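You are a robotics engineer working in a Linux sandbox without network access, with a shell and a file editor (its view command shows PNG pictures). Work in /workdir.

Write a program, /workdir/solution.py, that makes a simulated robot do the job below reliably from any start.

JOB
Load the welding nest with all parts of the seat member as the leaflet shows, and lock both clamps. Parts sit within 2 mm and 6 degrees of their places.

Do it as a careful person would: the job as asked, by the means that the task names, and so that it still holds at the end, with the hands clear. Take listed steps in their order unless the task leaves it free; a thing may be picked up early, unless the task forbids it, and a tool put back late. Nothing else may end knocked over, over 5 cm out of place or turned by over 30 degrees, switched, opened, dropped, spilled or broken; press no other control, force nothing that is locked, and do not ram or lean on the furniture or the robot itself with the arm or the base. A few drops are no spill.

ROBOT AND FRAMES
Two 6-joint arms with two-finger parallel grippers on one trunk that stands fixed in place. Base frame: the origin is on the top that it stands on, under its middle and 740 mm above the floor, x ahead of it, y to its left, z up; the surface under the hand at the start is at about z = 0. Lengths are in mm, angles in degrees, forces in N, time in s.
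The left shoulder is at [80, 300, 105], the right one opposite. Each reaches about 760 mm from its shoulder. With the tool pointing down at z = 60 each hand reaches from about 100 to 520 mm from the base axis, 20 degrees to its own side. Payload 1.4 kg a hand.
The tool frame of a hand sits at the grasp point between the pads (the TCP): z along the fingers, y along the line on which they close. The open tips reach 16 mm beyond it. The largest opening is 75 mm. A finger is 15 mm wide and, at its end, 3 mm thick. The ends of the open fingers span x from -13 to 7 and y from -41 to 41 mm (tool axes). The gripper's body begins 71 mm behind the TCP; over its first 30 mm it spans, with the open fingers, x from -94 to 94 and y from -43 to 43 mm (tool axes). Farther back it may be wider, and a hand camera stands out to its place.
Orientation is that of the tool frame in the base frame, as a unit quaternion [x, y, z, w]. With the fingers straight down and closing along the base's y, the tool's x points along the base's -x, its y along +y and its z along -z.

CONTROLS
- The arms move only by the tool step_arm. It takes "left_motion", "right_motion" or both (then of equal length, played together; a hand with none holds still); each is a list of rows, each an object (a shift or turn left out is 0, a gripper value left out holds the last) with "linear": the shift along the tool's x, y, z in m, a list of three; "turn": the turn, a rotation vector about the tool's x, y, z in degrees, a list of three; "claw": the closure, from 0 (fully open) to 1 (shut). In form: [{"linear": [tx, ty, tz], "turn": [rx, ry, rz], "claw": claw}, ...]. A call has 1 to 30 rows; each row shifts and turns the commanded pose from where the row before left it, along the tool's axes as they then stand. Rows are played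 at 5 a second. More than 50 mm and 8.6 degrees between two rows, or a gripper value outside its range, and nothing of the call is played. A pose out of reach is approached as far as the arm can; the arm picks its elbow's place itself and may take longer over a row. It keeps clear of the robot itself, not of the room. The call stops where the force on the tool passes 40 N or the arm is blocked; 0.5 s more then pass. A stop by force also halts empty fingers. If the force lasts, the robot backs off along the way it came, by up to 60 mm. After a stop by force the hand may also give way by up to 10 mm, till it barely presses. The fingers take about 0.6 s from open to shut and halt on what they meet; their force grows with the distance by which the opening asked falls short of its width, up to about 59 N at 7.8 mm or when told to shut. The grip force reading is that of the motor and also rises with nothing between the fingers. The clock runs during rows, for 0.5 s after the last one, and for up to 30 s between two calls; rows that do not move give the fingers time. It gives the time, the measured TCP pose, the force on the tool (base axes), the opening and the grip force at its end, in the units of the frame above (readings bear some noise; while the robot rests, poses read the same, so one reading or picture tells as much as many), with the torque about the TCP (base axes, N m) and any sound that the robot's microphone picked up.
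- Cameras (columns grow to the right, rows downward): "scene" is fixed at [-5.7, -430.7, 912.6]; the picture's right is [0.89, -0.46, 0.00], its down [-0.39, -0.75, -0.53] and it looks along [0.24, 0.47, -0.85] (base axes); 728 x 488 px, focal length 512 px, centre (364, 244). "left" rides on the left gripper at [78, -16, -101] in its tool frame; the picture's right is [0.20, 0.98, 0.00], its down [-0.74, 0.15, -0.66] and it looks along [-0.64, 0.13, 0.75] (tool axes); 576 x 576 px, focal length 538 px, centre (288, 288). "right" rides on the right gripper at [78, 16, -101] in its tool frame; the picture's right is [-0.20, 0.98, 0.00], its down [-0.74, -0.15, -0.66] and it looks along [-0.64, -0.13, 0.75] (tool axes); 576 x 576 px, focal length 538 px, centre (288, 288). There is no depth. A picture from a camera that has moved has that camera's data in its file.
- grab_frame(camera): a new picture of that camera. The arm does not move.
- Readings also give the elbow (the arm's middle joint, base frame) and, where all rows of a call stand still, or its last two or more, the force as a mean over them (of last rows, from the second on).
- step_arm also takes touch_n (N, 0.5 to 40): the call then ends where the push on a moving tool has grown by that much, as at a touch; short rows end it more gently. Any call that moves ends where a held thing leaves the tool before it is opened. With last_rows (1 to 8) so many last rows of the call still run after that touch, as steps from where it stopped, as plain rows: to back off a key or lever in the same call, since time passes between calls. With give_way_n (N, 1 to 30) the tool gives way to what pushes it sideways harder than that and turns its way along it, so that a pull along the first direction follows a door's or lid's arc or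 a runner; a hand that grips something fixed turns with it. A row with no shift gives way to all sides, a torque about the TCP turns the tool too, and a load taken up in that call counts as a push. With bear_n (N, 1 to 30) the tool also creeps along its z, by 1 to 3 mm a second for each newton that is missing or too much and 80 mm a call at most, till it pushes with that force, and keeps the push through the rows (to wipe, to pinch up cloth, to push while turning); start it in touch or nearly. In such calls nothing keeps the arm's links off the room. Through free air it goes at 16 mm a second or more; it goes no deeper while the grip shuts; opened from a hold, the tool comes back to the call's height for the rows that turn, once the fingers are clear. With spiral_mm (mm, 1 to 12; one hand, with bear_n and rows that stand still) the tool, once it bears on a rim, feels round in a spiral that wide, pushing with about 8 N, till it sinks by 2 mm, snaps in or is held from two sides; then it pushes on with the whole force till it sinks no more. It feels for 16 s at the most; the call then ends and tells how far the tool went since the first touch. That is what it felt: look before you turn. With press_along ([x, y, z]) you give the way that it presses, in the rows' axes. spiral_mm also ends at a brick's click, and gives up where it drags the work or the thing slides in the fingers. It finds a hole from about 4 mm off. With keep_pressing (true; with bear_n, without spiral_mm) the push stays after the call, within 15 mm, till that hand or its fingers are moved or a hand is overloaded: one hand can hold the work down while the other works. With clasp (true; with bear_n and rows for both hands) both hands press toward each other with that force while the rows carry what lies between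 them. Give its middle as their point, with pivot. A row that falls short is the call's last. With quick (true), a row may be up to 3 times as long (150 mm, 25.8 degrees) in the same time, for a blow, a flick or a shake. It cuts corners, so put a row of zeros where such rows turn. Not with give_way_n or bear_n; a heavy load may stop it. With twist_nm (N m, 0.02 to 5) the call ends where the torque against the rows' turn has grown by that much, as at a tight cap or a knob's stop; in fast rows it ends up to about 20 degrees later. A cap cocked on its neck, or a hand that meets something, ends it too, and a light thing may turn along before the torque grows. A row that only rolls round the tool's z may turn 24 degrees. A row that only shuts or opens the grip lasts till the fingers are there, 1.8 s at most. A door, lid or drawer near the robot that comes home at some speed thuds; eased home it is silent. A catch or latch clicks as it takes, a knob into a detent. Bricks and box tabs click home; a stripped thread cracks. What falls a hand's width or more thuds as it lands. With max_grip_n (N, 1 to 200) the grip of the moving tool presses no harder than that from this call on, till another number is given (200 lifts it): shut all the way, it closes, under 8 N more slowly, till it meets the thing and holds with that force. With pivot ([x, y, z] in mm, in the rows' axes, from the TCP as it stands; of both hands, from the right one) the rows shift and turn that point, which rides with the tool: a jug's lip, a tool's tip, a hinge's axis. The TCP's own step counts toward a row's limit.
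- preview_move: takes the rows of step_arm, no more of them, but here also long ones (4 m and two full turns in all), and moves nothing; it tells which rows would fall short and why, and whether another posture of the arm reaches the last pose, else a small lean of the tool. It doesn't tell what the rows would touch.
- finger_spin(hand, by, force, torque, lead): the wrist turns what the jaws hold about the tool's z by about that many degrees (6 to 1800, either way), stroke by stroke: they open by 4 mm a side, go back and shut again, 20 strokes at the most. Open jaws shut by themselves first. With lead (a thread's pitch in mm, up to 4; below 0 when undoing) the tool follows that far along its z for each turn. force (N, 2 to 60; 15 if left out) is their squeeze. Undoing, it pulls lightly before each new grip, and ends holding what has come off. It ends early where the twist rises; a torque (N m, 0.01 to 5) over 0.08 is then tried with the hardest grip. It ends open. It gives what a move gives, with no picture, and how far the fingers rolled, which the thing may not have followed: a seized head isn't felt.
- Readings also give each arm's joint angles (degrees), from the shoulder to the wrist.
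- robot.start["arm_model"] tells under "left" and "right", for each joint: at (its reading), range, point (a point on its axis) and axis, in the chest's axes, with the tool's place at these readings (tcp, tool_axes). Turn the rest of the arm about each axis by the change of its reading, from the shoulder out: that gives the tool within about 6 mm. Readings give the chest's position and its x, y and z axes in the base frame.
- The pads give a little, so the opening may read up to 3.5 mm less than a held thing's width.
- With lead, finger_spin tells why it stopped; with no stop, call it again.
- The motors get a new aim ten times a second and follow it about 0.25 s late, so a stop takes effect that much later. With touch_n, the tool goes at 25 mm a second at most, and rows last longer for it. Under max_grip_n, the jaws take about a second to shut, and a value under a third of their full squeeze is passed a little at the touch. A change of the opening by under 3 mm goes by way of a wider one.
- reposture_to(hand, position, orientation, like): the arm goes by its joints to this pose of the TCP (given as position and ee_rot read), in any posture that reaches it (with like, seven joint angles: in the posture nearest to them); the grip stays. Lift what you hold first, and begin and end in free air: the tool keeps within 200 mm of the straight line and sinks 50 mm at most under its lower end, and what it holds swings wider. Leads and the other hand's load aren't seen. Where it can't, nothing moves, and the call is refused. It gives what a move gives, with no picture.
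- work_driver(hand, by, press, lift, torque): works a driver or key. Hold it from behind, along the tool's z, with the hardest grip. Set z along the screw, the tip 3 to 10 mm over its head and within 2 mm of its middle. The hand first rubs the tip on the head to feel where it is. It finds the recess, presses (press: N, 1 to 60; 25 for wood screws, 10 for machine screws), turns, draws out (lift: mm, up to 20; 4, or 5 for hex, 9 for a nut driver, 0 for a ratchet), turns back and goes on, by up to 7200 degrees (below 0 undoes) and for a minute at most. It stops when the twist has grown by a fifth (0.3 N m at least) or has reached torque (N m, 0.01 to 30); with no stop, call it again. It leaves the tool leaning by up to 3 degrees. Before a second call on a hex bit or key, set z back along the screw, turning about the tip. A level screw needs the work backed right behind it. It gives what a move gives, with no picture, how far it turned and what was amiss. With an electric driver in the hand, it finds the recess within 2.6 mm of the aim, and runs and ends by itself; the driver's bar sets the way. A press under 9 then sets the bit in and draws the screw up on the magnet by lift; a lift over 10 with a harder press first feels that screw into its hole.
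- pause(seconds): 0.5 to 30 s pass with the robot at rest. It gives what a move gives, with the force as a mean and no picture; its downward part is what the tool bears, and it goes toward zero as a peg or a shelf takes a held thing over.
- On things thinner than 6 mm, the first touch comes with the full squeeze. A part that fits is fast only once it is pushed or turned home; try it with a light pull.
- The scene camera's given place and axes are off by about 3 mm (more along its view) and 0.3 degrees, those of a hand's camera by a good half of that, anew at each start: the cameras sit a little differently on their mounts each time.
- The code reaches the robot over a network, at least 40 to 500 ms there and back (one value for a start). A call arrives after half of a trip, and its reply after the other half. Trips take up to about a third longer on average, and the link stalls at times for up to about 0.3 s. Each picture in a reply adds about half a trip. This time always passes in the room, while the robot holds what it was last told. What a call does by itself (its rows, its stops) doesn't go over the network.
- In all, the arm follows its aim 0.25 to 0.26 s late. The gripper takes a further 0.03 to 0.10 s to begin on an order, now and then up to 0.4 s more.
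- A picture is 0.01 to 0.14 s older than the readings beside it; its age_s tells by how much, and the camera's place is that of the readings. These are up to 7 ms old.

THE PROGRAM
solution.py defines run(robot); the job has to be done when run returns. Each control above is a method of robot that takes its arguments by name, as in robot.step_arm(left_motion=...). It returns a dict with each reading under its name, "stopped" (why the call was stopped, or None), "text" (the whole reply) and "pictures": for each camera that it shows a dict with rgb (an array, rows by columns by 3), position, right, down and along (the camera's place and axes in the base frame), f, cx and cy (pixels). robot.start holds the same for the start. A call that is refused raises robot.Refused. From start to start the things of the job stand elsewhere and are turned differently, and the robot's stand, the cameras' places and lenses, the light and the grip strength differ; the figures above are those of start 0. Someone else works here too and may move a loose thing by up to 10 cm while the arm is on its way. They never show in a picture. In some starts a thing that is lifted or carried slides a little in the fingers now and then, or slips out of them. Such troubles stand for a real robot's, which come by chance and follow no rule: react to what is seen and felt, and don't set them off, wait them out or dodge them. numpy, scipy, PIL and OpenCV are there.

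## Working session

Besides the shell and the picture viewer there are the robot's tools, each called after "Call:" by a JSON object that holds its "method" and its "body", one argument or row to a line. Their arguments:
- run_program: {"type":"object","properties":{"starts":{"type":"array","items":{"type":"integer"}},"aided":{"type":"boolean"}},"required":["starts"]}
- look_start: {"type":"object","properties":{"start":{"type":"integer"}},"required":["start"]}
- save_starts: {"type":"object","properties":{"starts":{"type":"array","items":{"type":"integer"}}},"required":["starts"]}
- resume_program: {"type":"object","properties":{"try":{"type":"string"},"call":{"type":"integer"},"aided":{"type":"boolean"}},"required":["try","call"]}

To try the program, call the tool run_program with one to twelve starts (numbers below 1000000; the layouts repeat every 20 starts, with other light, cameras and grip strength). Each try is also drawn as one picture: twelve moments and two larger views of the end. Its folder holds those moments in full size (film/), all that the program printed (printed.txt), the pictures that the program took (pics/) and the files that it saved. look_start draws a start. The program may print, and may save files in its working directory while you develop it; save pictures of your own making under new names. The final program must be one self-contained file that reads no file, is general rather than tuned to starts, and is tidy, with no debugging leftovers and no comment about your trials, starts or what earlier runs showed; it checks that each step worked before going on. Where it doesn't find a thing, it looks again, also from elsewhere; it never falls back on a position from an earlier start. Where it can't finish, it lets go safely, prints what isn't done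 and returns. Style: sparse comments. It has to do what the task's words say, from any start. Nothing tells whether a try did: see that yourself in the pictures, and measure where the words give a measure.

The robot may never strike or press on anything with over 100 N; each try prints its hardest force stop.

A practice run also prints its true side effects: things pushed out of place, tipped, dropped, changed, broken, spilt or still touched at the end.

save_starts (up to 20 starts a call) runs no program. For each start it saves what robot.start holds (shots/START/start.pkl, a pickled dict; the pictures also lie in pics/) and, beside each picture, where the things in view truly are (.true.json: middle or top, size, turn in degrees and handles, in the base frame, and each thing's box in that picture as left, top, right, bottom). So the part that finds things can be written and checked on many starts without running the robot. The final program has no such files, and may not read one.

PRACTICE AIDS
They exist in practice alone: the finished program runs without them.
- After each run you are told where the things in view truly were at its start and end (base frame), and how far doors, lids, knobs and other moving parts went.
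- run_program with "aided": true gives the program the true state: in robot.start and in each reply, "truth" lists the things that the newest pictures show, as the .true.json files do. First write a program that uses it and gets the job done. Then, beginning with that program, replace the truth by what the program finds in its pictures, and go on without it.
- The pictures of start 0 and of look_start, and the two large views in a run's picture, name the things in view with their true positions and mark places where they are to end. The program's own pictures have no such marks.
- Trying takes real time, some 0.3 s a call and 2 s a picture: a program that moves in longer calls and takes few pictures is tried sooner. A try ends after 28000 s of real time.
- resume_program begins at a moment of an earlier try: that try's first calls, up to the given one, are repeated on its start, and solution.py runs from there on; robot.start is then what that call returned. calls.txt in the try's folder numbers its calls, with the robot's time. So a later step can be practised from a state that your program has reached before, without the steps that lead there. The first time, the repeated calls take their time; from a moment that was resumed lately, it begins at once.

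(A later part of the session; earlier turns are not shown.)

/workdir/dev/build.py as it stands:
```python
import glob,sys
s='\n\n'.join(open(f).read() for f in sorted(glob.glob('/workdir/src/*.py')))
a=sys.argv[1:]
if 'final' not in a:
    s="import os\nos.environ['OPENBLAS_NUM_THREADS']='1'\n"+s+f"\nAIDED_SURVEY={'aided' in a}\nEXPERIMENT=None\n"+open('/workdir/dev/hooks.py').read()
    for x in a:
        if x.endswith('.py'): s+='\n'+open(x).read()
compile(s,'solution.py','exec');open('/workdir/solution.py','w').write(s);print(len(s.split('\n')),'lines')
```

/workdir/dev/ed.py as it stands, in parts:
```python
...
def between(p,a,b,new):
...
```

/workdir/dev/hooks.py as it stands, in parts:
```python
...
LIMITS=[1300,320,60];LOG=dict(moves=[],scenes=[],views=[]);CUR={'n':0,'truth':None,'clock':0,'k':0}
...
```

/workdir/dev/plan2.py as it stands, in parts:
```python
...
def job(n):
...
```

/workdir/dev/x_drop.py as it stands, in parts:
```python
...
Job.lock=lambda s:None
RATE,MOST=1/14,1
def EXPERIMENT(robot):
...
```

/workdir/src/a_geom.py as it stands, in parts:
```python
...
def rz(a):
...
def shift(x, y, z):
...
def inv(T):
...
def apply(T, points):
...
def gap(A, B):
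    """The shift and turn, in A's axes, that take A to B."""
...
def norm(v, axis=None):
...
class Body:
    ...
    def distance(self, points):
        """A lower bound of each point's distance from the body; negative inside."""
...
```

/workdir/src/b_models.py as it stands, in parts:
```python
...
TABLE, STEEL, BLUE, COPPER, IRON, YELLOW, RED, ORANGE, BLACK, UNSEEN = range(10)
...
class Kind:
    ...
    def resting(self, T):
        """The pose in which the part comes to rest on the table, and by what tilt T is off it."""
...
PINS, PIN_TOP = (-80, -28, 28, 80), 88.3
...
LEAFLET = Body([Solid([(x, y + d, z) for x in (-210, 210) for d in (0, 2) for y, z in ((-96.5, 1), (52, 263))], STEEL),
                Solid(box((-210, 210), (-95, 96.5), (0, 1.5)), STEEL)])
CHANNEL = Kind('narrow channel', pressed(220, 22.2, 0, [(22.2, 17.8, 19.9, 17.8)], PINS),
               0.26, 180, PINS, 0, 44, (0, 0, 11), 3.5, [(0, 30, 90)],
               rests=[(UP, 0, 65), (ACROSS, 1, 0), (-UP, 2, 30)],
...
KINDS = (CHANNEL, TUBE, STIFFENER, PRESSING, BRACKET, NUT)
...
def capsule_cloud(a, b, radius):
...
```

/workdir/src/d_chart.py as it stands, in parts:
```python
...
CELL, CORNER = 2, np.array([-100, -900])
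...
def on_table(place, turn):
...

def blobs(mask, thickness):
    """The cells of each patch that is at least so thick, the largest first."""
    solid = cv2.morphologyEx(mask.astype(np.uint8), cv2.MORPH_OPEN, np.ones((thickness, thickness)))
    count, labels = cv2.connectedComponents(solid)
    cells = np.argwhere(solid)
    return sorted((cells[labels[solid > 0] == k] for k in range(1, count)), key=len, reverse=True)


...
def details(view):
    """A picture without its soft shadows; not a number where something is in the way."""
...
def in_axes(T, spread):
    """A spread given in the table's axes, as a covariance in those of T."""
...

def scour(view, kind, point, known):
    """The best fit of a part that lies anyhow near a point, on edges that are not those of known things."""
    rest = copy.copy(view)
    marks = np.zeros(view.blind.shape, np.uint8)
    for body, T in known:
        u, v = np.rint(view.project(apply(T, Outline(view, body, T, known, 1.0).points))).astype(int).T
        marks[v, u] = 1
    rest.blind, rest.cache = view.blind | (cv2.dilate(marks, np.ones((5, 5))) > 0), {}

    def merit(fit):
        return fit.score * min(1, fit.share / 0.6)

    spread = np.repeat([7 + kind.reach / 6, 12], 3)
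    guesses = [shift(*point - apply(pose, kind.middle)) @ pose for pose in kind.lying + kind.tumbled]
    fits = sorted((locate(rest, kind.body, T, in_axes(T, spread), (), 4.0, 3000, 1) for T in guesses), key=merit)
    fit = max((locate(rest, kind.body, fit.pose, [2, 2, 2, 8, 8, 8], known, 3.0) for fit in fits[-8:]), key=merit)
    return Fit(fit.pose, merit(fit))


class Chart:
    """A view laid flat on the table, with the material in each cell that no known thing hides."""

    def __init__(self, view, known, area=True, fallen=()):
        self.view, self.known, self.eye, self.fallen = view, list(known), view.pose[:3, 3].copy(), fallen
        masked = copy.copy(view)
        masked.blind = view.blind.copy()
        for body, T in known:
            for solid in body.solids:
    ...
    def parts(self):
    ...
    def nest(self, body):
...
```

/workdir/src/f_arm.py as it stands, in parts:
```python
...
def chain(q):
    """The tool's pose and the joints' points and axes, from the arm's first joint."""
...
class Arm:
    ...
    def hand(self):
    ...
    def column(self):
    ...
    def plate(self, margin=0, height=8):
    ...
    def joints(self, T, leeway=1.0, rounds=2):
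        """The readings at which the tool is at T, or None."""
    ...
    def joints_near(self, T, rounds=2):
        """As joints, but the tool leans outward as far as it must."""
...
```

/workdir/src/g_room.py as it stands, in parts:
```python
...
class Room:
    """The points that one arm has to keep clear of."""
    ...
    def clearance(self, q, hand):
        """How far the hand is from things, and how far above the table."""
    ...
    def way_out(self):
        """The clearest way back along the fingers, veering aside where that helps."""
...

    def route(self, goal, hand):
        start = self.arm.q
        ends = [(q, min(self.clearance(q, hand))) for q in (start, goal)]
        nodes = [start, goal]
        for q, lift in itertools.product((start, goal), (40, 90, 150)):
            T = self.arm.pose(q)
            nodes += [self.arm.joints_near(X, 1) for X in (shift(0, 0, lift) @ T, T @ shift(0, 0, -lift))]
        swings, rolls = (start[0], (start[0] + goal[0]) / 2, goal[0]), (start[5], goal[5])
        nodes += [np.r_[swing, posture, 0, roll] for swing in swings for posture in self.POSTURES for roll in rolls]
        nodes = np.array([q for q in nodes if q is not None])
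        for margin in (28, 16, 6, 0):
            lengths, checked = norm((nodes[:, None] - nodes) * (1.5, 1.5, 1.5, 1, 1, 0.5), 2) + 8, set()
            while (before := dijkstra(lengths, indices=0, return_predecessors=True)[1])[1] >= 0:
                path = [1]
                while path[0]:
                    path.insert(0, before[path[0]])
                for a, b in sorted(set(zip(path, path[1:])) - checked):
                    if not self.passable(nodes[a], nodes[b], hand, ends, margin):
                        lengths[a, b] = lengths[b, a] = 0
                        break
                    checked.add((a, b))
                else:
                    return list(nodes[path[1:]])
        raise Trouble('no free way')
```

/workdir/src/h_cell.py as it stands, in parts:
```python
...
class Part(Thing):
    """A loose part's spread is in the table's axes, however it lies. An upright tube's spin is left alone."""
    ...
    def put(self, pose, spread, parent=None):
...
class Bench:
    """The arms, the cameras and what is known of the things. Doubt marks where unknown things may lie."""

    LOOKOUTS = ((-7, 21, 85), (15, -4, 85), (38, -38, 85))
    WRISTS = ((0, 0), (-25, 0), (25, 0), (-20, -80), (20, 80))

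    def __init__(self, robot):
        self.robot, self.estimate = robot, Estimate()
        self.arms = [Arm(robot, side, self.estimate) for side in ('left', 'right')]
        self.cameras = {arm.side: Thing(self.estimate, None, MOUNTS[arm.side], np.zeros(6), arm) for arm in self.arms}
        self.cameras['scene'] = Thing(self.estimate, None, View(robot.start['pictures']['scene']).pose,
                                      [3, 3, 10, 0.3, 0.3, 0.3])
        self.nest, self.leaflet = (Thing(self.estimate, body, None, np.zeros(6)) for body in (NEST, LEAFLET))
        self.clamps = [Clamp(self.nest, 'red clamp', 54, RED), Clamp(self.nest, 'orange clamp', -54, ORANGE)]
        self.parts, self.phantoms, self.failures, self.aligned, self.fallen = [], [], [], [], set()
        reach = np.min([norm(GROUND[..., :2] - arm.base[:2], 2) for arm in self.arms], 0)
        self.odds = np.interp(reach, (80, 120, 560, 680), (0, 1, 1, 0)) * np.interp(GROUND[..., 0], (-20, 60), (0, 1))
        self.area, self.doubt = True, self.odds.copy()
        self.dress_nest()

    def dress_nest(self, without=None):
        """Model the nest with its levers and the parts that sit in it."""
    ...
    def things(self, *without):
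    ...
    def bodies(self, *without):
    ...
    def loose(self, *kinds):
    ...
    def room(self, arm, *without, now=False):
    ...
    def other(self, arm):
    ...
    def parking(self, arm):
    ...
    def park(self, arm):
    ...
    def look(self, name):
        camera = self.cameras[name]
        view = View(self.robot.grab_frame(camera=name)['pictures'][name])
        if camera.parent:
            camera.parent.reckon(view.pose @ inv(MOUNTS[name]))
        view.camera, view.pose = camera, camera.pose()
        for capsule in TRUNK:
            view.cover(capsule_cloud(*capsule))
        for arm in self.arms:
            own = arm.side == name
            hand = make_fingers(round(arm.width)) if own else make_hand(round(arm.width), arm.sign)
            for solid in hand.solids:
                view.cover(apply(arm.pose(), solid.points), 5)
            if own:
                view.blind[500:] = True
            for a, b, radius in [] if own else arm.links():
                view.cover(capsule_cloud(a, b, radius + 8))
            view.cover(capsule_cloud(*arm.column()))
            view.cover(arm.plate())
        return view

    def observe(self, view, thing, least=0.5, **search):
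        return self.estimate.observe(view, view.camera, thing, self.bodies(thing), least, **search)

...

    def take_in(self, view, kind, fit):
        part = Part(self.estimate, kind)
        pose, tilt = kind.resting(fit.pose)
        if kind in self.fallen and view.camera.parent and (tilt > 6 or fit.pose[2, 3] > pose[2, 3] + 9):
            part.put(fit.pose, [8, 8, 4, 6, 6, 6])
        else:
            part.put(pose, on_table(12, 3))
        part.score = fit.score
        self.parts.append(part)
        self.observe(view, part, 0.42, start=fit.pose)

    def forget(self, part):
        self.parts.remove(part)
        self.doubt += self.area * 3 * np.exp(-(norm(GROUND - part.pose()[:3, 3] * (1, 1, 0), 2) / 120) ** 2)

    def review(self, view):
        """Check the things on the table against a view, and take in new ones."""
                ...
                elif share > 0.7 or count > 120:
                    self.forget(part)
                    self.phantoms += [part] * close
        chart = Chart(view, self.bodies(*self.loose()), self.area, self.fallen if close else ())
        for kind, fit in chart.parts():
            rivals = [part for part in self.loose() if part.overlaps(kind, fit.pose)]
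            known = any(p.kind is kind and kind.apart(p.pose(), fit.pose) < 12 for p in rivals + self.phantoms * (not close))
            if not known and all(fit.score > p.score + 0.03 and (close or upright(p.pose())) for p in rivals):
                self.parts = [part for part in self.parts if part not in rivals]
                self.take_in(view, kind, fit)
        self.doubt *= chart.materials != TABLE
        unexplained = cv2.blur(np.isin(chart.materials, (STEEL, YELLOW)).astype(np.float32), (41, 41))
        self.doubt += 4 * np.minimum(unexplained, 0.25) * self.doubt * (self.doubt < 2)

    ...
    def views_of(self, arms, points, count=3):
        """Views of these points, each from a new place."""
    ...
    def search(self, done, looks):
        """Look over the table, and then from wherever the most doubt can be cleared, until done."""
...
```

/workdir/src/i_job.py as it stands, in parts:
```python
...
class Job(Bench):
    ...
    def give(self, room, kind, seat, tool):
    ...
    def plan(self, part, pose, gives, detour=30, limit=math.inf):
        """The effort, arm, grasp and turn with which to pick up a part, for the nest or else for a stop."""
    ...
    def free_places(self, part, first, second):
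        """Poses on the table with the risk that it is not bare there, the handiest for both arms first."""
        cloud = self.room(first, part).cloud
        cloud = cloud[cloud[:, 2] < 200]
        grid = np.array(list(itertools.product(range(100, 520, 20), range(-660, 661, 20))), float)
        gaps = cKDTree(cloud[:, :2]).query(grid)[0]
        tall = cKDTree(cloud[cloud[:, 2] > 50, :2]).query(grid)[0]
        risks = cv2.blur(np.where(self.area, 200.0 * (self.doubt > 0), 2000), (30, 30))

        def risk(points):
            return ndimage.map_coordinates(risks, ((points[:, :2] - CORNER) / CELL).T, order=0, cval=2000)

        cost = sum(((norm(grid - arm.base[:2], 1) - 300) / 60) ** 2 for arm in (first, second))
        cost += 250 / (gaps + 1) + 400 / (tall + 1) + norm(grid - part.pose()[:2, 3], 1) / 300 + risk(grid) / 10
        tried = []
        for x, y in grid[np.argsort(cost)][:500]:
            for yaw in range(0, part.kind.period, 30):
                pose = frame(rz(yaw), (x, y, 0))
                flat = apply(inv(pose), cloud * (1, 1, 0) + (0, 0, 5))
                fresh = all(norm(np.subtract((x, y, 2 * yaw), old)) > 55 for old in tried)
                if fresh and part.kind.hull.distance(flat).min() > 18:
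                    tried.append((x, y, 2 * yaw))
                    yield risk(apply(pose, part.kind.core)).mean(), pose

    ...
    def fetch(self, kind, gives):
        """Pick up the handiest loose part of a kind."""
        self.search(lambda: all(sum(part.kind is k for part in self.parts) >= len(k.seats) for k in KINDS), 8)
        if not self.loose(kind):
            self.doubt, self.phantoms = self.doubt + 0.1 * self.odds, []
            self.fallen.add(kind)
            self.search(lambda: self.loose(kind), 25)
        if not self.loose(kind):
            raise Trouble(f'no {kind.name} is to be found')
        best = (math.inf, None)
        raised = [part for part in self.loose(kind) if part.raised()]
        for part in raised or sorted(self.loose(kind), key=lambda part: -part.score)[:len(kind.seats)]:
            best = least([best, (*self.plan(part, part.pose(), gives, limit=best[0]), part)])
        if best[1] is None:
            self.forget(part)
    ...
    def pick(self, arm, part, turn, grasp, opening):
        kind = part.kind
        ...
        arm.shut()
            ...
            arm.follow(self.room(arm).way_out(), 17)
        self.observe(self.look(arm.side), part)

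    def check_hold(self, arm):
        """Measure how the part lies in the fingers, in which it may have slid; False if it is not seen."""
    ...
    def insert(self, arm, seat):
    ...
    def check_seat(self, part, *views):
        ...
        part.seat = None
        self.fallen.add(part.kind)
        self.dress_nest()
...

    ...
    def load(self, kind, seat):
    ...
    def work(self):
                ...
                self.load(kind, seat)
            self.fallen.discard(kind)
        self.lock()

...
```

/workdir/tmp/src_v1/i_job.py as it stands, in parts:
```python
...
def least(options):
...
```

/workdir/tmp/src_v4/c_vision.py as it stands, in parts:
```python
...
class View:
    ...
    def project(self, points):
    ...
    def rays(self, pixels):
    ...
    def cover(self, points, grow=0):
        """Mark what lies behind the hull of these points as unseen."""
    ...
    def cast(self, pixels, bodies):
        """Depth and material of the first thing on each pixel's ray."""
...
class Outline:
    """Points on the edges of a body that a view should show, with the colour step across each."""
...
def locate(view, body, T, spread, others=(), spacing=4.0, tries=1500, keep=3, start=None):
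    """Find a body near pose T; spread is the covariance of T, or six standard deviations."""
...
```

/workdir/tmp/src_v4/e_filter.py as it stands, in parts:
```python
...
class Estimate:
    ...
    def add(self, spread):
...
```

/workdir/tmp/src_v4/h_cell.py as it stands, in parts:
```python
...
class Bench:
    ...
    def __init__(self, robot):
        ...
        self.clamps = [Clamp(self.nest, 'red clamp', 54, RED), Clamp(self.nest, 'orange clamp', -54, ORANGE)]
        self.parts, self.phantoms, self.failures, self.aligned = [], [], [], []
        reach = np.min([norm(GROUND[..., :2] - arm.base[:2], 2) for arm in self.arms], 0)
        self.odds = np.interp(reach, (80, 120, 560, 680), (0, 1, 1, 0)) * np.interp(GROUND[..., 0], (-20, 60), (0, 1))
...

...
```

View /workdir/tmp/m.png

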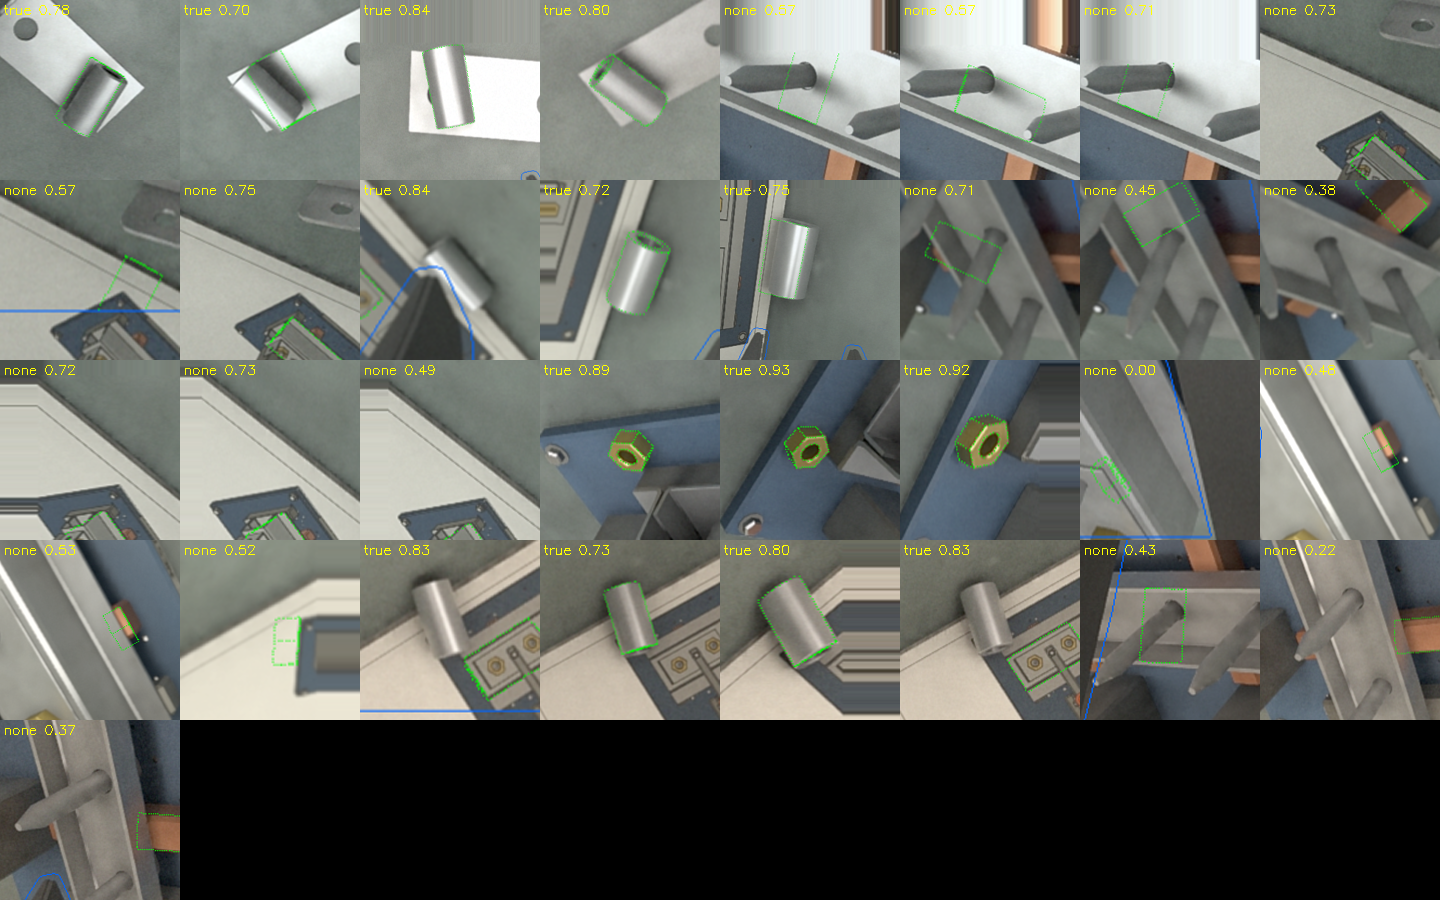

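```bash
cd /workdir; python3 - <<'E'
import sys;sys.path.insert(0,'/workdir/dev');from ed import *
between('d_chart.py','def scour(','class Chart:','''def unexplained(view, known):
    """The view without the edges of known things."""
    marks = np.zeros(view.blind.shape, np.uint8)
    for body, T in known:
        u, v = np.rint(view.project(apply(T, Outline(view, body, T, known, 1.0).points))).astype(int).T
        marks[v, u] = 1
    rest = copy.copy(view)
    rest.blind, rest.cache = view.blind | (cv2.dilate(marks, np.ones((5, 5))) > 0), {}
    return rest


def scour(views, kind, point, known):
    """The pose that several views agree on for a part lying anyhow near a point, or None."""
    spread = np.repeat([7 + kind.reach / 6, 12], 3)

    def stray(T):
        return 0.015 * (norm(apply(T, kind.middle) - point) / spread[0]) ** 2

    def merit(fit):
        return (fit.score - 0.5) * min(1, fit.share / 0.6)

    def agreement(T):
        covariance, total = np.diag(np.repeat([25, 64], 3)), 0
        for view in views:
            fit = locate(view, kind.body, T, covariance, known, 3.0)
            total += merit(fit)
            if fit.score > 0.5:
                T, covariance = fit.pose, np.linalg.inv(np.linalg.inv(covariance) + fit.information) + 3 * np.eye(6)
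        return stray(T) - total, T

    poses = []
    for view in views:
        guesses = (shift(*point - apply(pose, kind.middle)) @ pose for pose in kind.lying + kind.tumbled)
        fits = [locate(view, kind.body, T, in_axes(T, spread), (), 4.0, 3000, 1) for T in guesses]
        poses += [fit.pose for fit in sorted(fits, key=lambda fit: stray(fit.pose) - merit(fit))[:6]]
    cost, T = least(map(agreement, poses))
    return T if cost < -0.3 else None


''')
sub('h_cell.py','self.aligned, self.fallen = [], [], [], [], set()','self.aligned = [], [], [], []\n        self.fallen, self.backdrop = {}, np.nan',
'''            view.cover(arm.plate())
''','''            view.cover(arm.plate())
        if not camera.parent:
            fine = details(view)
            self.backdrop = np.where(np.isnan(fine), self.backdrop, fine)
''',
'''        unexplained = cv2.blur(np.isin(chart.materials, (STEEL, YELLOW)).astype(np.float32), (41, 41))
        self.doubt += 4 * np.minimum(unexplained, 0.25)''','''        odd = cv2.blur(np.isin(chart.materials, (STEEL, YELLOW)).astype(np.float32), (41, 41))
        self.doubt += 4 * np.minimum(odd, 0.25)''',
'''Doubt marks where unknown things may lie."""''','''Doubt marks where unknown things may lie.

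    Fallen holds the kinds of which a part may have tumbled, each with how the scene looked before."""''',
'''                self.parts = [part for part in self.parts if part not in rivals]
                self.take_in(view, kind, fit)
''','''                before, self.parts = self.parts, [part for part in self.parts if part not in rivals]
                part = self.take_in(kind, fit.pose if kind in chart.fallen else kind.resting(fit.pose)[0], fit.score, 12)
                if self.observe(view, part, 0.42, start=fit.pose).score < 0.42:
                    self.parts = before
''')
between('h_cell.py','    def take_in(','    def forget(','''    def take_in(self, kind, pose, score, spread):
        part = Part(self.estimate, kind)
        rest, tilt = kind.resting(pose)
        if tilt > 6 or pose[2, 3] > rest[2, 3] + 7:
            part.put(pose, [spread, spread, 4, 6, 6, 6])
        else:
            part.put(rest, on_table(spread, 3))
        part.score = score
        self.parts.append(part)
        return part

''')
open('/workdir/src/h_cell.py','a').write('''
    def changes(self, before):
        """Where the scene has changed other than to bare table, the largest change first."""
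        view = self.look('scene')
        changed = np.nan_to_num(np.abs(self.backdrop - before)).max(2) > 0.1
        covered = cv2.blur((self.doubt > 0).astype(np.float32), (11, 11))
        for cells in blobs(cv2.dilate(changed.view(np.uint8), np.ones((7, 7))), 9):
            pixel = cells.mean(0)[None, ::-1]
            ray = view.rays(pixel)[0]
            depth = min(view.cast(pixel, self.bodies())[0][0], -view.pose[2, 3] / ray[2])
            point = view.pose[:3, 3] + ray * (depth - 12)
            if value_at(covered, point[None], 0)[0] > 0.15:
                yield point

    def short_of(self, kind):
        return sum(part.kind is kind for part in self.parts) < len(kind.seats)

    def rummage(self, kind):
        """Look closely for a part that fell onto or against something."""
        for arm in self.arms:
            self.park(arm)
        for point in list(self.changes(self.fallen[kind]))[:5]:
            alike = [part for part in self.parts if part.kind is kind]
            if self.short_of(kind) and all(kind.hull.distance(apply(inv(part.pose()), [point]))[0] > 10 for part in alike):
                views = []
                for view in self.views_of(self.arms, capsule_cloud(point, point, 10 + kind.reach / 2), 4):
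                    self.review(view)
                    views.append(unexplained(view, self.bodies()))
                pose = scour(views, kind, point, self.bodies()) if self.short_of(kind) else None
                if pose is not None:
                    self.take_in(kind, pose, 0.75, 3)
''')
sub('d_chart.py','''def blobs(''','''def value_at(layer, points, outside):
    return ndimage.map_coordinates(layer, ((points[:, :2] - CORNER) / CELL).T, order=0, cval=outside)


def blobs(''')
sub('i_job.py','''
        def risk(points):
            return ndimage.map_coordinates(risks, ((points[:, :2] - CORNER) / CELL).T, order=0, cval=2000)

''','','risk(grid) / 10','value_at(risks, grid, 2000) / 10','risk(apply(pose, part.kind.core)).mean()','value_at(risks, apply(pose, part.kind.core), 2000).mean()',
'''        self.search(lambda: all(sum(part.kind is k for part in self.parts) >= len(k.seats) for k in KINDS), 8)
''','''        self.search(lambda: not any(map(self.short_of, self.fallen or KINDS)), 8)
        if kind in self.fallen and self.short_of(kind):
            self.rummage(kind)
''','''0.1 * self.odds, []
            self.fallen.add(kind)''','''0.1 * self.odds, []
            self.fallen.setdefault(kind, self.backdrop)''','''            self.fallen.add(kind)
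''','''            self.fallen[kind] = self.backdrop
''','''                    self.fallen.add(part.kind)''','''                    self.fallen[part.kind] = self.backdrop''',
'''        self.fallen.add(part.kind)''','''        self.fallen[part.kind] = self.backdrop''','self.fallen.discard(kind)','self.fallen.clear()',
'''        self.observe(self.look(arm.side), part)
''','''        self.observe(self.look(arm.side), part)
        self.look('scene')
''')
sub('b_models.py','''(0, 1.5)), STEEL)])
''','''(0, 1.5)), STEEL)])
LEAFLET.cloud = np.vstack([np.linspace((x, -82, 26), (x, 52, 263), 14) for x in range(-210, 211, 20)])
''')
E
cat > dev/route0.py <<'E'
from plan2 import *
H=[];t0=time.time()
for n in eval(sys.argv[1]):
    s=job(n);out=[]
    for kind in KINDS:
        for seat in kind.seats:
            e,gives=s.gives(kind,seat);best=(math.inf,None)
            for p in s.loose(kind): best=least([best,(*s.plan(p,p.pose(),gives,limit=best[0]),p)])
            if best[1] is None: continue
            e,a,g,turn,p=best
            T=p.pose()@turn@g.pose;a.q=a.joints(T);a.width=g.width;s.other(a).q=s.parking(s.other(a))
            p.put(inv(g.pose),np.zeros(6),a);a.held=p;a.q=s.room(a).way_out()[-1]
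            eff,target=s.give(s.room(a),kind,seat,g.pose)
            if g.square and eff<150:
                goal=a.joints_near(s.nest.pose()@shift(-3,0,PIN_TOP+22-seat[2,3])@target@g.pose)
                H.append((n,kind.name,a.side,a.q,goal,g.pose,g.width,s.room(a,now=True)))
            a.held=None;p.seat=seat;p.put(seat,np.zeros(6),s.nest);s.dress_nest()
pickle.dump([(*h[:-1],h[-1].cloud) for h in H],open(f'tmp/routes{sys.argv[2]}.pkl','wb'));print(len(H),time.time()-t0)
E
python3 dev/route0.py "[0,1,4,6,9]" a & python3 dev/route0.py "[11,12,15,17,19]" b; wait
```

```text
46 85.61392951011658
48 164.15337681770325
```

```bash
cd /workdir; cat > dev/route1.py <<'E'
from plan2 import *
R=pickle.load(open('tmp/routesa.pkl','rb'))+pickle.load(open('tmp/routesb.pkl','rb'));J={};Z=[];t0=time.time();M=[];N=[];C=[]
for n,name,side,q,goal,tool,w,cloud in R:
    s=J.get(n) or J.setdefault(n,job(n));a=s.arms[side=='right'];kind=KIND[name.split()[-1]];p=s.parts[0];p.kind,p.body=kind,kind.body
    a.q,a.width=q,w;p.put(inv(tool),np.zeros(6),a);a.held=p
    room=Room(a,[cloud[:-len(capsule_cloud(*a.column()))]]);hand=a.hand();path=[q]+room.route(goal,hand);z=[];c=[]
    for u,v in zip(path,path[1:]):
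        span=gap(chain(u)[0],chain(v)[0]);k=math.ceil(max(norm(span[:3]),5*norm(span[3:]),5*np.abs(v-u).max(),1)/28)
        for x in np.linspace(u,v,k+1)[1:]:
            T=a.pose(x)@inv(tool);z.append(apply(T,kind.body.points)[:,2].min());d=np.abs(T[:2,3]-s.nest.pose()[:2,3]-(20,0));N.append((d<(95,140)).all());c.append(min(room.clearance(x,hand)))
    Z+=z;M.append(max(z));C.append(min(c))
print(f'{time.time()-t0:.0f}s rows/route {len(Z)/len(R):.1f} over nest {np.sum(N)/len(R):.1f} z pct',np.percentile(Z,(10,50,75,90)).round(),'max pct',np.percentile(M,(10,50,75,90)).round(),'clear',np.percentile(C,(0,10,50)).round())
E
python3 dev/route1.py; cp src/g_room.py tmp/g_room_old.py; python3 - <<'E'
import sys;sys.path.insert(0,'/workdir/dev');from ed import *
sub('g_room.py','''        for q, lift in itertools.product((start, goal), (40, 90, 150)):
            T = self.arm.pose(q)
            nodes += [self.arm.joints_near(X, 1) for X in (shift(0, 0, lift) @ T, T @ shift(0, 0, -lift))]
''','''        for T in map(self.arm.pose, (start, goal)):
            near = [away(T, distance) for away in (up, back) for distance in (40, 90, 150)]
            if self.arm.held:
                near += [shift(*rz(yaw) @ (distance, 0, 15)) @ T for yaw in range(0, 360, 45) for distance in (60, 150)]
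            nodes += [self.arm.joints_near(X, 1) for X in near]
''','''        for margin in (28, 16, 6, 0):
            lengths, checked = norm((nodes[:, None] - nodes) * (1.5, 1.5, 1.5, 1, 1, 0.5), 2) + 8, set()
''','''        costs = norm((nodes[:, None] - nodes) * (1.5, 1.5, 1.5, 1, 1, 0.5), 2) + 8
        if self.arm.held:
            heights = np.array([self.arm.pose(q)[2, 3] for q in nodes])
            costs *= heights[:, None] + heights
        for margin in (28, 16, 6, 0):
            lengths, checked = costs.copy(), set()
''','''    def route(self, goal, hand):
''','''    def route(self, goal, hand):
        """A free way to the goal, on which a part is carried no higher than it need be."""
''')
E
python3 dev/route1.py
```

```text
93s rows/route 24.6 over nest 11.8 z pct [ 84. 137. 164. 208.] max pct [146. 169. 200. 252.] clear [ 9. 15. 19.]
296s rows/route 24.6 over nest 8.7 z pct [ 73. 111. 125. 139.] max pct [125. 126. 138. 161.] clear [ 9. 15. 19.]
```

```bash
cd /workdir; sed -i 's|RATE,MOST=1/14,1|RATE,MOST=1/28,1|' dev/x_drop.py; python3 dev/build.py dev/x_drop.py; cat > dev/ev2.sh <<'E'
#!/bin/bash
/workdir/dev/ev.sh $1 ${2:-130} ${3:-45} | sed 's/ t[0-9]* c[0-9]*\]  */] /; s/NOTE //; s/TROUBLE in //; s/yellow weld //; s/ from .*//; s/  */ /g' | grep -v "slipped out\|heard: thud\|try: old\|LIMITS\|^tol" | awk '/fell to|loaded/{printf " %s",$0;next}{printf "\n%s",$0}END{print ""}'
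E
chmod +x dev/ev2.sh
```

```text
2295 lines
```

Call:
{"method": "run_program", "body": {
  "starts": [8,22,23,27],
  "aided": true
}}

```text
start 8: the program ran to its end; ended at 1717 s after 898 calls; force stops 0; side effects: none; picture: runs/027_start8/film.png
truly, at the start (base frame, mm): narrow channel middle [129.0, 553.0, 9.0], turned 56.0 degrees; short stiffener middle [503.0, 535.0, 16.0], turned -96.0 degrees; flanged pressing middle [361.0, 573.0, 18.0], turned 92.0 degrees; crush tube middle [457.0, 258.0, 16.0], turned 82.0 degrees; seat bracket middle [512.0, 368.0, 15.0], turned -90.0 degrees; crush tube middle [431.0, 86.0, 16.0], turned 142.0 degrees; seat bracket middle [278.0, -141.0, 15.0], turned -29.0 degrees; yellow weld nut middle [331.0, 149.0, 5.0], turned -2.0 degrees; yellow weld nut middle [327.0, 73.0, 5.0], turned 129.0 degrees; yellow weld nut middle [495.0, 125.0, 5.0], turned -178.0 degrees; yellow weld nut middle [374.0, 24.0, 5.0], turned -175.0 degrees; red nest clamp middle [417.0, 354.0, 106.0], turned to 98.0 degrees (shut -3.0, open 98.0); orange nest clamp middle [417.0, 246.0, 107.0], turned to 97.0 degrees (shut -3.0, open 98.0)
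truly, at the end (base frame, mm): narrow channel middle [315.0, 300.0, 39.0], turned -90.0 degrees; flanged pressing middle [315.0, 300.0, 48.0], turned -90.0 degrees; seat bracket middle [315.0, 358.0, 82.0], turned 90.0 degrees; seat bracket middle [315.0, 242.0, 82.0], turned -90.0 degrees; yellow weld nut middle [315.0, 272.0, 74.0], turned -1.0 degrees; yellow weld nut middle [315.0, 328.0, 74.0], turned 180.0 degrees; yellow weld nut middle [315.0, 220.0, 74.0], turned 60.0 degrees; yellow weld nut middle [315.0, 380.0, 74.0], turned -121.0 degrees; long copper arm middle [185.0, -878.0, 20.0], turned -90.0 degrees
truly, parts that move: red nest clamp turns from -3 (shut) to 98 (open) degrees: 98 at the start, 98 to 98 on the way, 98 at the end; orange nest clamp turns from -3 (shut) to 98 (open) degrees: 97 at the start, 97 to 98 on the way, 98 at the end
All parts are loaded and both clamps are locked.

start 22: the program ran to its end; ended at 1765 s after 856 calls; force stops 0; side effects: none; picture: runs/027_start22/film.png
truly, at the start (base frame, mm): narrow channel middle [153.0, 464.0, 9.0], turned 166.0 degrees; short stiffener middle [501.0, 517.0, 16.0], turned -34.0 degrees; flanged pressing middle [360.0, 501.0, 18.0], turned -77.0 degrees; crush tube middle [514.0, -183.0, 16.0], turned -34.0 degrees; seat bracket middle [406.0, -63.0, 15.0], turned -77.0 degrees; crush tube middle [140.0, -173.0, 16.0], turned 111.0 degrees; seat bracket middle [177.0, -75.0, 15.0], turned 3.0 degrees; yellow weld nut middle [341.0, -48.0, 5.0], turned 106.0 degrees; yellow weld nut middle [257.0, -122.0, 5.0], turned 177.0 degrees; yellow weld nut middle [261.0, -173.0, 5.0], turned 128.0 degrees; yellow weld nut middle [167.0, 203.0, 5.0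], turned 57.0 degrees; red nest clamp middle [417.0, 254.0, 107.0], turned to 97.6 degrees (shut -3.0, open 98.0); orange nest clamp middle [417.0, 146.0, 106.0], turned to 98.0 degrees (shut -3.0, open 98.0); leaflet middle [705.0, 294.0, 133.0], turned -91.0 degrees
truly, at the end (base frame, mm): narrow channel middle [315.0, 200.0, 39.0], turned -90.0 degrees; flanged pressing middle [315.0, 200.0, 48.0], turned -90.0 degrees; seat bracket middle [315.0, 142.0, 82.0], turned -90.0 degrees; seat bracket middle [315.0, 258.0, 82.0], turned 90.0 degrees; yellow weld nut middle [315.0, 280.0, 74.0], turned -180.0 degrees; yellow weld nut middle [315.0, 120.0, 74.0], turned 180.0 degrees; yellow weld nut middle [315.0, 228.0, 74.0], turned 179.0 degrees; yellow weld nut middle [315.0, 172.0, 74.0], turned -60.0 degrees
truly, parts that move: red nest clamp turns from -3 (shut) to 98 (open) degrees: 97.6 at the start, 97.6 to 98 on the way, 98 at the end; orange nest clamp turns from -3 (shut) to 98 (open) degrees: 98 at the start, 98 to 98 on the way, 98 at the end
All parts are loaded and both clamps are locked.

start 23: the program ran to its end; ended at 2518 s after 1192 calls; force stops 0; side effects: nest bracket was dropped, not set down; nest hat was dropped, not set down; nest channel was dropped, not set down; picture: runs/027_start23/film.png
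truly, at the start (base frame, mm): narrow channel middle [119.0, 505.0, 9.0], turned 138.0 degrees; short stiffener middle [523.0, 389.0, 16.0], turned -62.0 degrees; flanged pressing middle [426.0, 583.0, 18.0], turned -88.0 degrees; crush tube middle [202.0, 234.0, 16.0], turned 44.0 degrees; seat bracket middle [214.0, -10.0, 15.0], turned 92.0 degrees; crush tube middle [449.0, 305.0, 16.0], turned 179.0 degrees; seat bracket middle [218.0, -126.0, 15.0], turned 75.0 degrees; yellow weld nut middle [558.0, 154.0, 5.0], turned -177.0 degrees; yellow weld nut middle [305.0, 16.0, 5.0], turned 4.0 degrees; yellow weld nut middle [406.0, 57.0, 5.0], turned -39.0 degrees; orange nest clamp middle [417.0, 246.0, 106.0], turned to 98.0 degrees (shut -3.0, open 98.0); red nest clamp middle [417.0, 354.0, 106.0], turned to 98.0 degrees (shut -3.0, open 98.0); leaflet middle [688.0, 389.0, 133.0], turned -91.0 degrees
truly, at the end (base frame, mm): narrow channel middle [315.0, 300.0, 39.0], turned 90.0 degrees; flanged pressing middle [315.0, 300.0, 48.0], turned 90.0 degrees; seat bracket middle [315.0, 358.0, 82.0], turned 90.0 degrees; seat bracket middle [315.0, 242.0, 82.0], turned -90.0 degrees; yellow weld nut middle [315.0, 328.0, 74.0], turned 180.0 degrees; yellow weld nut middle [315.0, 272.0, 74.0], turned -121.0 degrees; yellow weld nut middle [315.0, 380.0, 74.0], turned 0.0 degrees; long copper arm middle [185.0, -878.0, 20.0], turned -90.0 degrees
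truly, parts that move: orange nest clamp turns from -3 (shut) to 98 (open) degrees: 98 at the start, 98 to 98 on the way, 98 at the end; red nest clamp turns from -3 (shut) to 98 (open) degrees: 98 at the start, 98 to 98 on the way, 98 at the end
All parts are loaded and both clamps are locked.

start 27: the program ran to its end; ended at 1705 s after 778 calls; force stops 0; side effects: none; picture: runs/027_start27/film.png
truly, at the start (base frame, mm): narrow channel middle [177.0, 18.0, 9.0], turned -88.0 degrees; short stiffener middle [455.0, 85.0, 16.0], turned -4.0 degrees; flanged pressing middle [358.0, 216.0, 18.0], turned 161.0 degrees; seat bracket middle [187.0, -199.0, 15.0], turned 69.0 degrees; crush tube middle [540.0, -225.0, 16.0], turned -79.0 degrees; seat bracket middle [354.0, -423.0, 15.0], turned -171.0 degrees; yellow weld nut middle [512.0, -383.0, 5.0], turned 39.0 degrees; yellow weld nut middle [84.0, -596.0, 5.0], turned 6.0 degrees; yellow weld nut middle [258.0, -373.0, 5.0], turned 68.0 degrees; yellow weld nut middle [212.0, -411.0, 5.0], turned -115.0 degrees; orange nest clamp middle [417.0, -254.0, 106.0], turned to 98.0 degrees (shut -3.0, open 98.0); red nest clamp middle [417.0, -146.0, 106.0], turned to 98.0 degrees (shut -3.0, open 98.0); notebook middle [730.0, 350.0, 7.0], turned -98.0 degrees; leaflet middle [700.0, -252.0, 133.0], turned -86.0 degrees
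truly, at the end (base frame, mm): flanged pressing middle [315.0, -200.0, 48.0], turned 90.0 degrees; yellow weld nut middle [315.0, -172.0, 74.0], turned -59.0 degrees
truly, parts that move: orange nest clamp turns from -3 (shut) to 98 (open) degrees: 98 at the start, 98 to 98 on the way, 98 at the end; red nest clamp turns from -3 (shut) to 98 (open) degrees: 98 at the start, 98 to 98 on the way, 98 at the end
All parts are loaded and both clamps are locked.
```

```bash
cd /workdir; dev/ev2.sh 027 130 70
```

```text
== 027_start22 [856 t1765 c259 pics 220 stops 4
[139] drop tube at [ 157.7 -290.7 69.7] [144] fell to [ 269. -389. 16.] tilt 180 [190] loaded crush tube
[213] drop tube at [ -23.6 -128.2 112.8] [224] fell to [ -1. -170. 9.] tilt 90
[329] deliver : the crush tube does not go onto the pins
[347] fetch : the crush tube is not where it was
[374] fetch : the crush tube cannot be grasped
[409] fetch : the crush tube is not where it was [461] loaded crush tube
[678] drop nut at [-107. -130.4 80.4] [689] fell to [-118. -179. 10.] tilt 90 [754] loaded nut
[771] drop nut at [-135.1 -8.7 80.2] [776] fell to [-155. 7. 5.] tilt 0 [814] loaded nut
== 027_start23 [1192 t2518 c455 pics 301 stops 8
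[75] drop channel at [-60.6 154.7 162.3] [83] fell to [-85. 205. 15.] tilt 18
[87] swing : the red clamp has moved [146] loaded narrow channel
[162] drop tube at [-69.1 -76.9 118. ] [172] fell to [-114. -89. 9.] tilt 90 [249] loaded crush tube
[321] drop stiffener at [ 5.1 133.9 113.6]
[326] REPLY ['left hand out of reach, approached as far as the arm can: row 21 (row 21: joint 4 at its end (1 is at th [330] fell to [ 3. 172. 16.] tilt 180 [436] loaded short stiffener
[452] drop pressing at [-48.3 73.8 291.1] [457] fell to [-141. 190. 25.] tilt 9 [521] loaded flanged pressing
[536] drop bracket at [ -54.7 -213.2 141.3] [541] fell to [ -56. -217. 1.] tilt 162 [581] loaded seat bracket
[601] drop bracket at [-185.2 -143.1 124.6] [606] fell to [-164. -153. 1.] tilt 162
[610] fetch : the seat bracket is not where it was [699] loaded seat bracket
[721] drop nut at [ -73.9 -111. 96.3] [726] fell to [-163. -143. 10.] tilt 90
[730] fetch : the nut is not where it was [765] loaded nut
[770] fetch : the nut is not where it was
[792] drop nut at [-134.6 -42.7 105.7] [797] fell to [-107. -68. 5.] tilt 0 [831] loaded nut
[849] drop nut at [-43. -37.4 151.4] [860] fell to [-56. -41. 22.] tilt 90
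[955] fetch : the way to the nut is blocked
[971] fetch : the nut is not where it was [1113] loaded nut
[1134] drop nut at [ 94.3 -140. 129.8] [1145] fell to [ 165. -176. 5.] tilt 0 [1188] loaded nut
== 027_start27 [778 t1705 c331 pics 204 stops 3
[126] drop tube at [ 28.2 176.6 107.4] [134] fell to [ 12. 164. 16.] tilt 0 [174] loaded crush tube
[202] drop stiffener at [-4.9 1. 76.7] [213] fell to [ 6. 2. 48.] tilt 0 [219] loaded short stiffener
[238] drop pressing at [-12.9 337.6 92.8] [243] fell to [ 6. 394. 18.] tilt 0 [319] loaded flanged pressing
[338] drop bracket at [ 18.6 -144.6 117.9] [349] fell to [ 42. -152. 15.] tilt 0 [387] loaded seat bracket
[405] drop bracket at [ -40. -333.4 57.6] [410] fell to [ 1. -290. 15.] tilt 0
[410] fetch : the seat bracket cannot be grasped [466] loaded seat bracket
[552] drop nut at [-14.7 -96.7 165.1] [562] fell to [-127. -304. 5.] tilt 0 [600] loaded nut
[606] fetch : the nut is not where it was
[622] drop nut at [-34.8 -35.5 127.7] [633] fell to [-186. -94. 5.] tilt 180
[644] fetch : the nut is not where it was [774] loaded nut
== 027_start8 [898 t1717 c424 pics 248 stops 5
[25] swing : the orange clamp has moved
[156] drop tube at [ 138.7 -122.7 71.3] [165] fell to [137. -94. 9.] tilt 90
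[238] fetch : the way to the crush tube is blocked [309] loaded crush tube
[327] drop stiffener at [ 39.6 241. 112.7] [332] fell to [ 34. 266. 53.] tilt 0 [414] loaded short stiffener
[433] drop pressing at [-38.8 221.9 107. ] [438] fell to [-23. 248. 24.] tilt 3 [472] loaded flanged pressing
[492] drop bracket at [-147.7 -126.2 153.6] [500] fell to [-141. -89. 15.] tilt 0 [533] loaded seat bracket
[645] drop nut at [-102.2 -61.5 125.1] [650] fell to [-204. -94. 5.] tilt 0 [681] loaded nut
[699] drop nut at [-118.3 -123.6 91.2] [704] fell to [-125. -144. 5.] tilt 0 [732] loaded nut
[745] fetch : the nut is not where it was
[785] drop nut at [-69.9 -68.2 113.2] [793] fell to [-91. -26. 10.] tilt 90
[801] fetch : the nut is not where it was
[818] REPLY ["left hand out of reach, approached as far as the arm can: row 1 (row 1: the arm would meet the robot's 
[819] fetch : the arm cannot get there
[834] fetch : the nut is not where it was [895] loaded nut
```

```bash
cd /workdir; f=runs/027_start23/log.txt; show(){ awk -F'[][ ]' "\$2>=$1 && \$2<=$2" $f | grep -v "anchor\|see nest\|review\|settle\|clamp\|lever" | grep "$3\|  at \|width\|[A-Z][A-Z][A-Z]" | sed 's/ t[0-9]* c[0-9]*\] */] /; s/  */ /g' | cut -c1-130; }; show 120 146 channel | tail -22; show 500 521 pressing | tail -18; ls runs/027_start23/; cat runs/027_start23/printed.txt | head -5
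```

```text
[122] see channel 0.79 n143 d [ 0.2 -0.5 -0.6 -2.1 0.1 0.3] vs truth [-0.1 -0. -1.1] tilt 12
[123] DELIVER left 
[123] INSERT left 
[125] at [311.4 302.5 135.1] err [0.6 1.8 0.8] [-0.1 0.1 0.2] F [-3.2 2.4 -3.7] w 43.3
[127] see channel 0.88 n145 d [ 0.1 0. 0.2 0.1 0. -0. ] vs truth [-1.4 0.9 -2.2] tilt 0
[128] at [313. 300.3 120. ] err [-1.7 1. -1. ] [-0.1 0.4 0.3] F [0.9 2. 1.9] w 43.3
[130] see channel 0.87 n145 d [ 0. -0. 0. 0. 0. 0.] vs truth [-1.4 1. -2.2] tilt 1
[134] at [312.6 299.5 111.5] err [-2.5 0.1 -0.4] [ 0. 0.3 -0. ] F [-0.4 0.6 0.5] w 43.3
[135] at [314. 299.4 108. ] err [-0.9 0.8 -0.1] [-0. 0.1 0.2] F [-1.2 -0.3 0.6] w 43.3
[136] at [313.7 299.4 103.7] err [-1.2 0.3 -0.1] [-0. 0.1 0. ] F [-0.3 -0.7 0.9] w 43.3
[137] at [314.3 299.3 100.1] err [-0.6 -0.6 0.3] [-0. -0.1 -0.1] F [ 0.3 -1. 1.1] w 43.3
[138] at [314.2 299.3 88.9] err [-0.8 -0.6 -1. ] [-0.1 0.1 -0.1] F [ 0.2 -0.2 1.5] w 43.3
[139] at [314.3 299.2 79.9] err [-0.5 -0.2 0.1] [ 0. 0.1 -0.1] F [ 0.1 -1.4 0.6] w 43.3
[140] at [314.4 299.2 69.6] err [-0.5 0. -0.2] [ 0. -0.1 -0. ] F [ 0.1 -1.6 2.1] w 43.3
[141] at [314.3 299.1 59.7] err [-0.6 -0.5 -0.2] [-0. 0.1 -0.1] F [-0.6 -2. 0.8] w 43.3
[142] at [314.5 299. 53.5] err [-0.4 -0.6 0.1] [ 0. 0.1 -0.1] F [ 0.4 -0.5 0.9] w 43.3
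[143] see channel 0.81 n105 d [-0.1 0. -0. 0. -0. -0. ] vs truth [ 0.1 0.4 -1.9] tilt 1
[146] see channel 0.70 n99 d [-0.6 -0.2 -1. -0.1 0.6 -0.1] vs truth [ 0. -0. -0.7] tilt 0
[146] SEAT channel [-0.1 -0.1 -0.6 -0.1 0.5 -0.1]
[146] NOTE loaded narrow channel
[146] LOAD crush tube 
[146] FETCH crush tube 
[502] see pressing 0.75 n140 d [-0.5 -0.1 0.2 0.2 1.5 0.1] vs truth [ 0.8 -2.8 0.4] tilt 1
[503] at [316.6 298.6 89.2] err [ 3.2 -2.1 0.9] [-0.1 -0.5 0. ] F [-1.9 -0.5 -4. ] w 50.5
[504] at [312. 299.8 91.6] err [-1.1 -1. -0.2] [ 0.1 0. -0.3] F [ 0. -0.6 0.9] w 50.5
[506] see pressing 0.75 n137 d [ 0.1 0.1 0. 0.2 0. -0. ] vs truth [-1.1 -2.6 2. ] tilt 1
[510] at [313.1 299.8 83.4] err [-0.8 -0.1 0.9] [ 0.1 0. -0.1] F [ 2.1 -2.5 3.5] w 50.2
[511] at [313.6 299.6 83. ] err [-0.4 -0.6 4.5] [-0.1 -0.1 -0.2] F [ 1.1 -3.9 5.7] w 50.2
[512] at [313.6 298.9 78.2] err [-0.5 -2. 3.7] [-0.6 -0.5 0.1] F [-0.1 -2.5 4.3] w 50.2
[513] at [314. 298.5 76.2] err [ 0. -1.8 5.6] [-0.6 -0.7 0.1] F [-1.5 -4.7 5.3] w 50.2
[514] at [313.8 297.3 60.4] err [-0.1 -3.1 -0.2] [-1. -0.3 0.6] F [-1.4 -3.4 3.5] w 50.2
[515] at [313.8 296.7 59.9] err [ 0.2 -3.1 2.7] [-1.1 -0.3 0.5] F [-1. -3.5 4.1] w 50.2
[516] at [314. 296.7 59.5] err [ 0.2 -3.5 5. ] [-1.3 -0.4 0.7] F [-0.7 -5.3 8.3] w 50.2
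[517] at [314.4 297. 59.3] err [ 0.5 -3.6 7.7] [-1.2 -0.4 0.6] F [-1. -4.5 9.7] w 50.2
[518] see pressing 0.75 n75 d [ 0.5 -0.1 -0.3 0.1 -2.1 -0.3] vs truth [ 0.1 -1.1 0.9] tilt 0
[521] see pressing 0.54 n51 d [ 1.1 1.6 -0. 0.3 -0.5 0.2] vs truth [-0.4 0.2 0.2] tilt 0
[521] SEAT pressing [ 0.3 0.5 0.1 0.1 -0.3 0.2]
[521] NOTE loaded flanged pressing
[521] LOAD seat bracket 
[521] FETCH seat bracket 
calls.txt
film
film.png
log.pkl
log.txt
ov
pics
printed.txt
solution.py
All parts are loaded and both clamps are locked.
```

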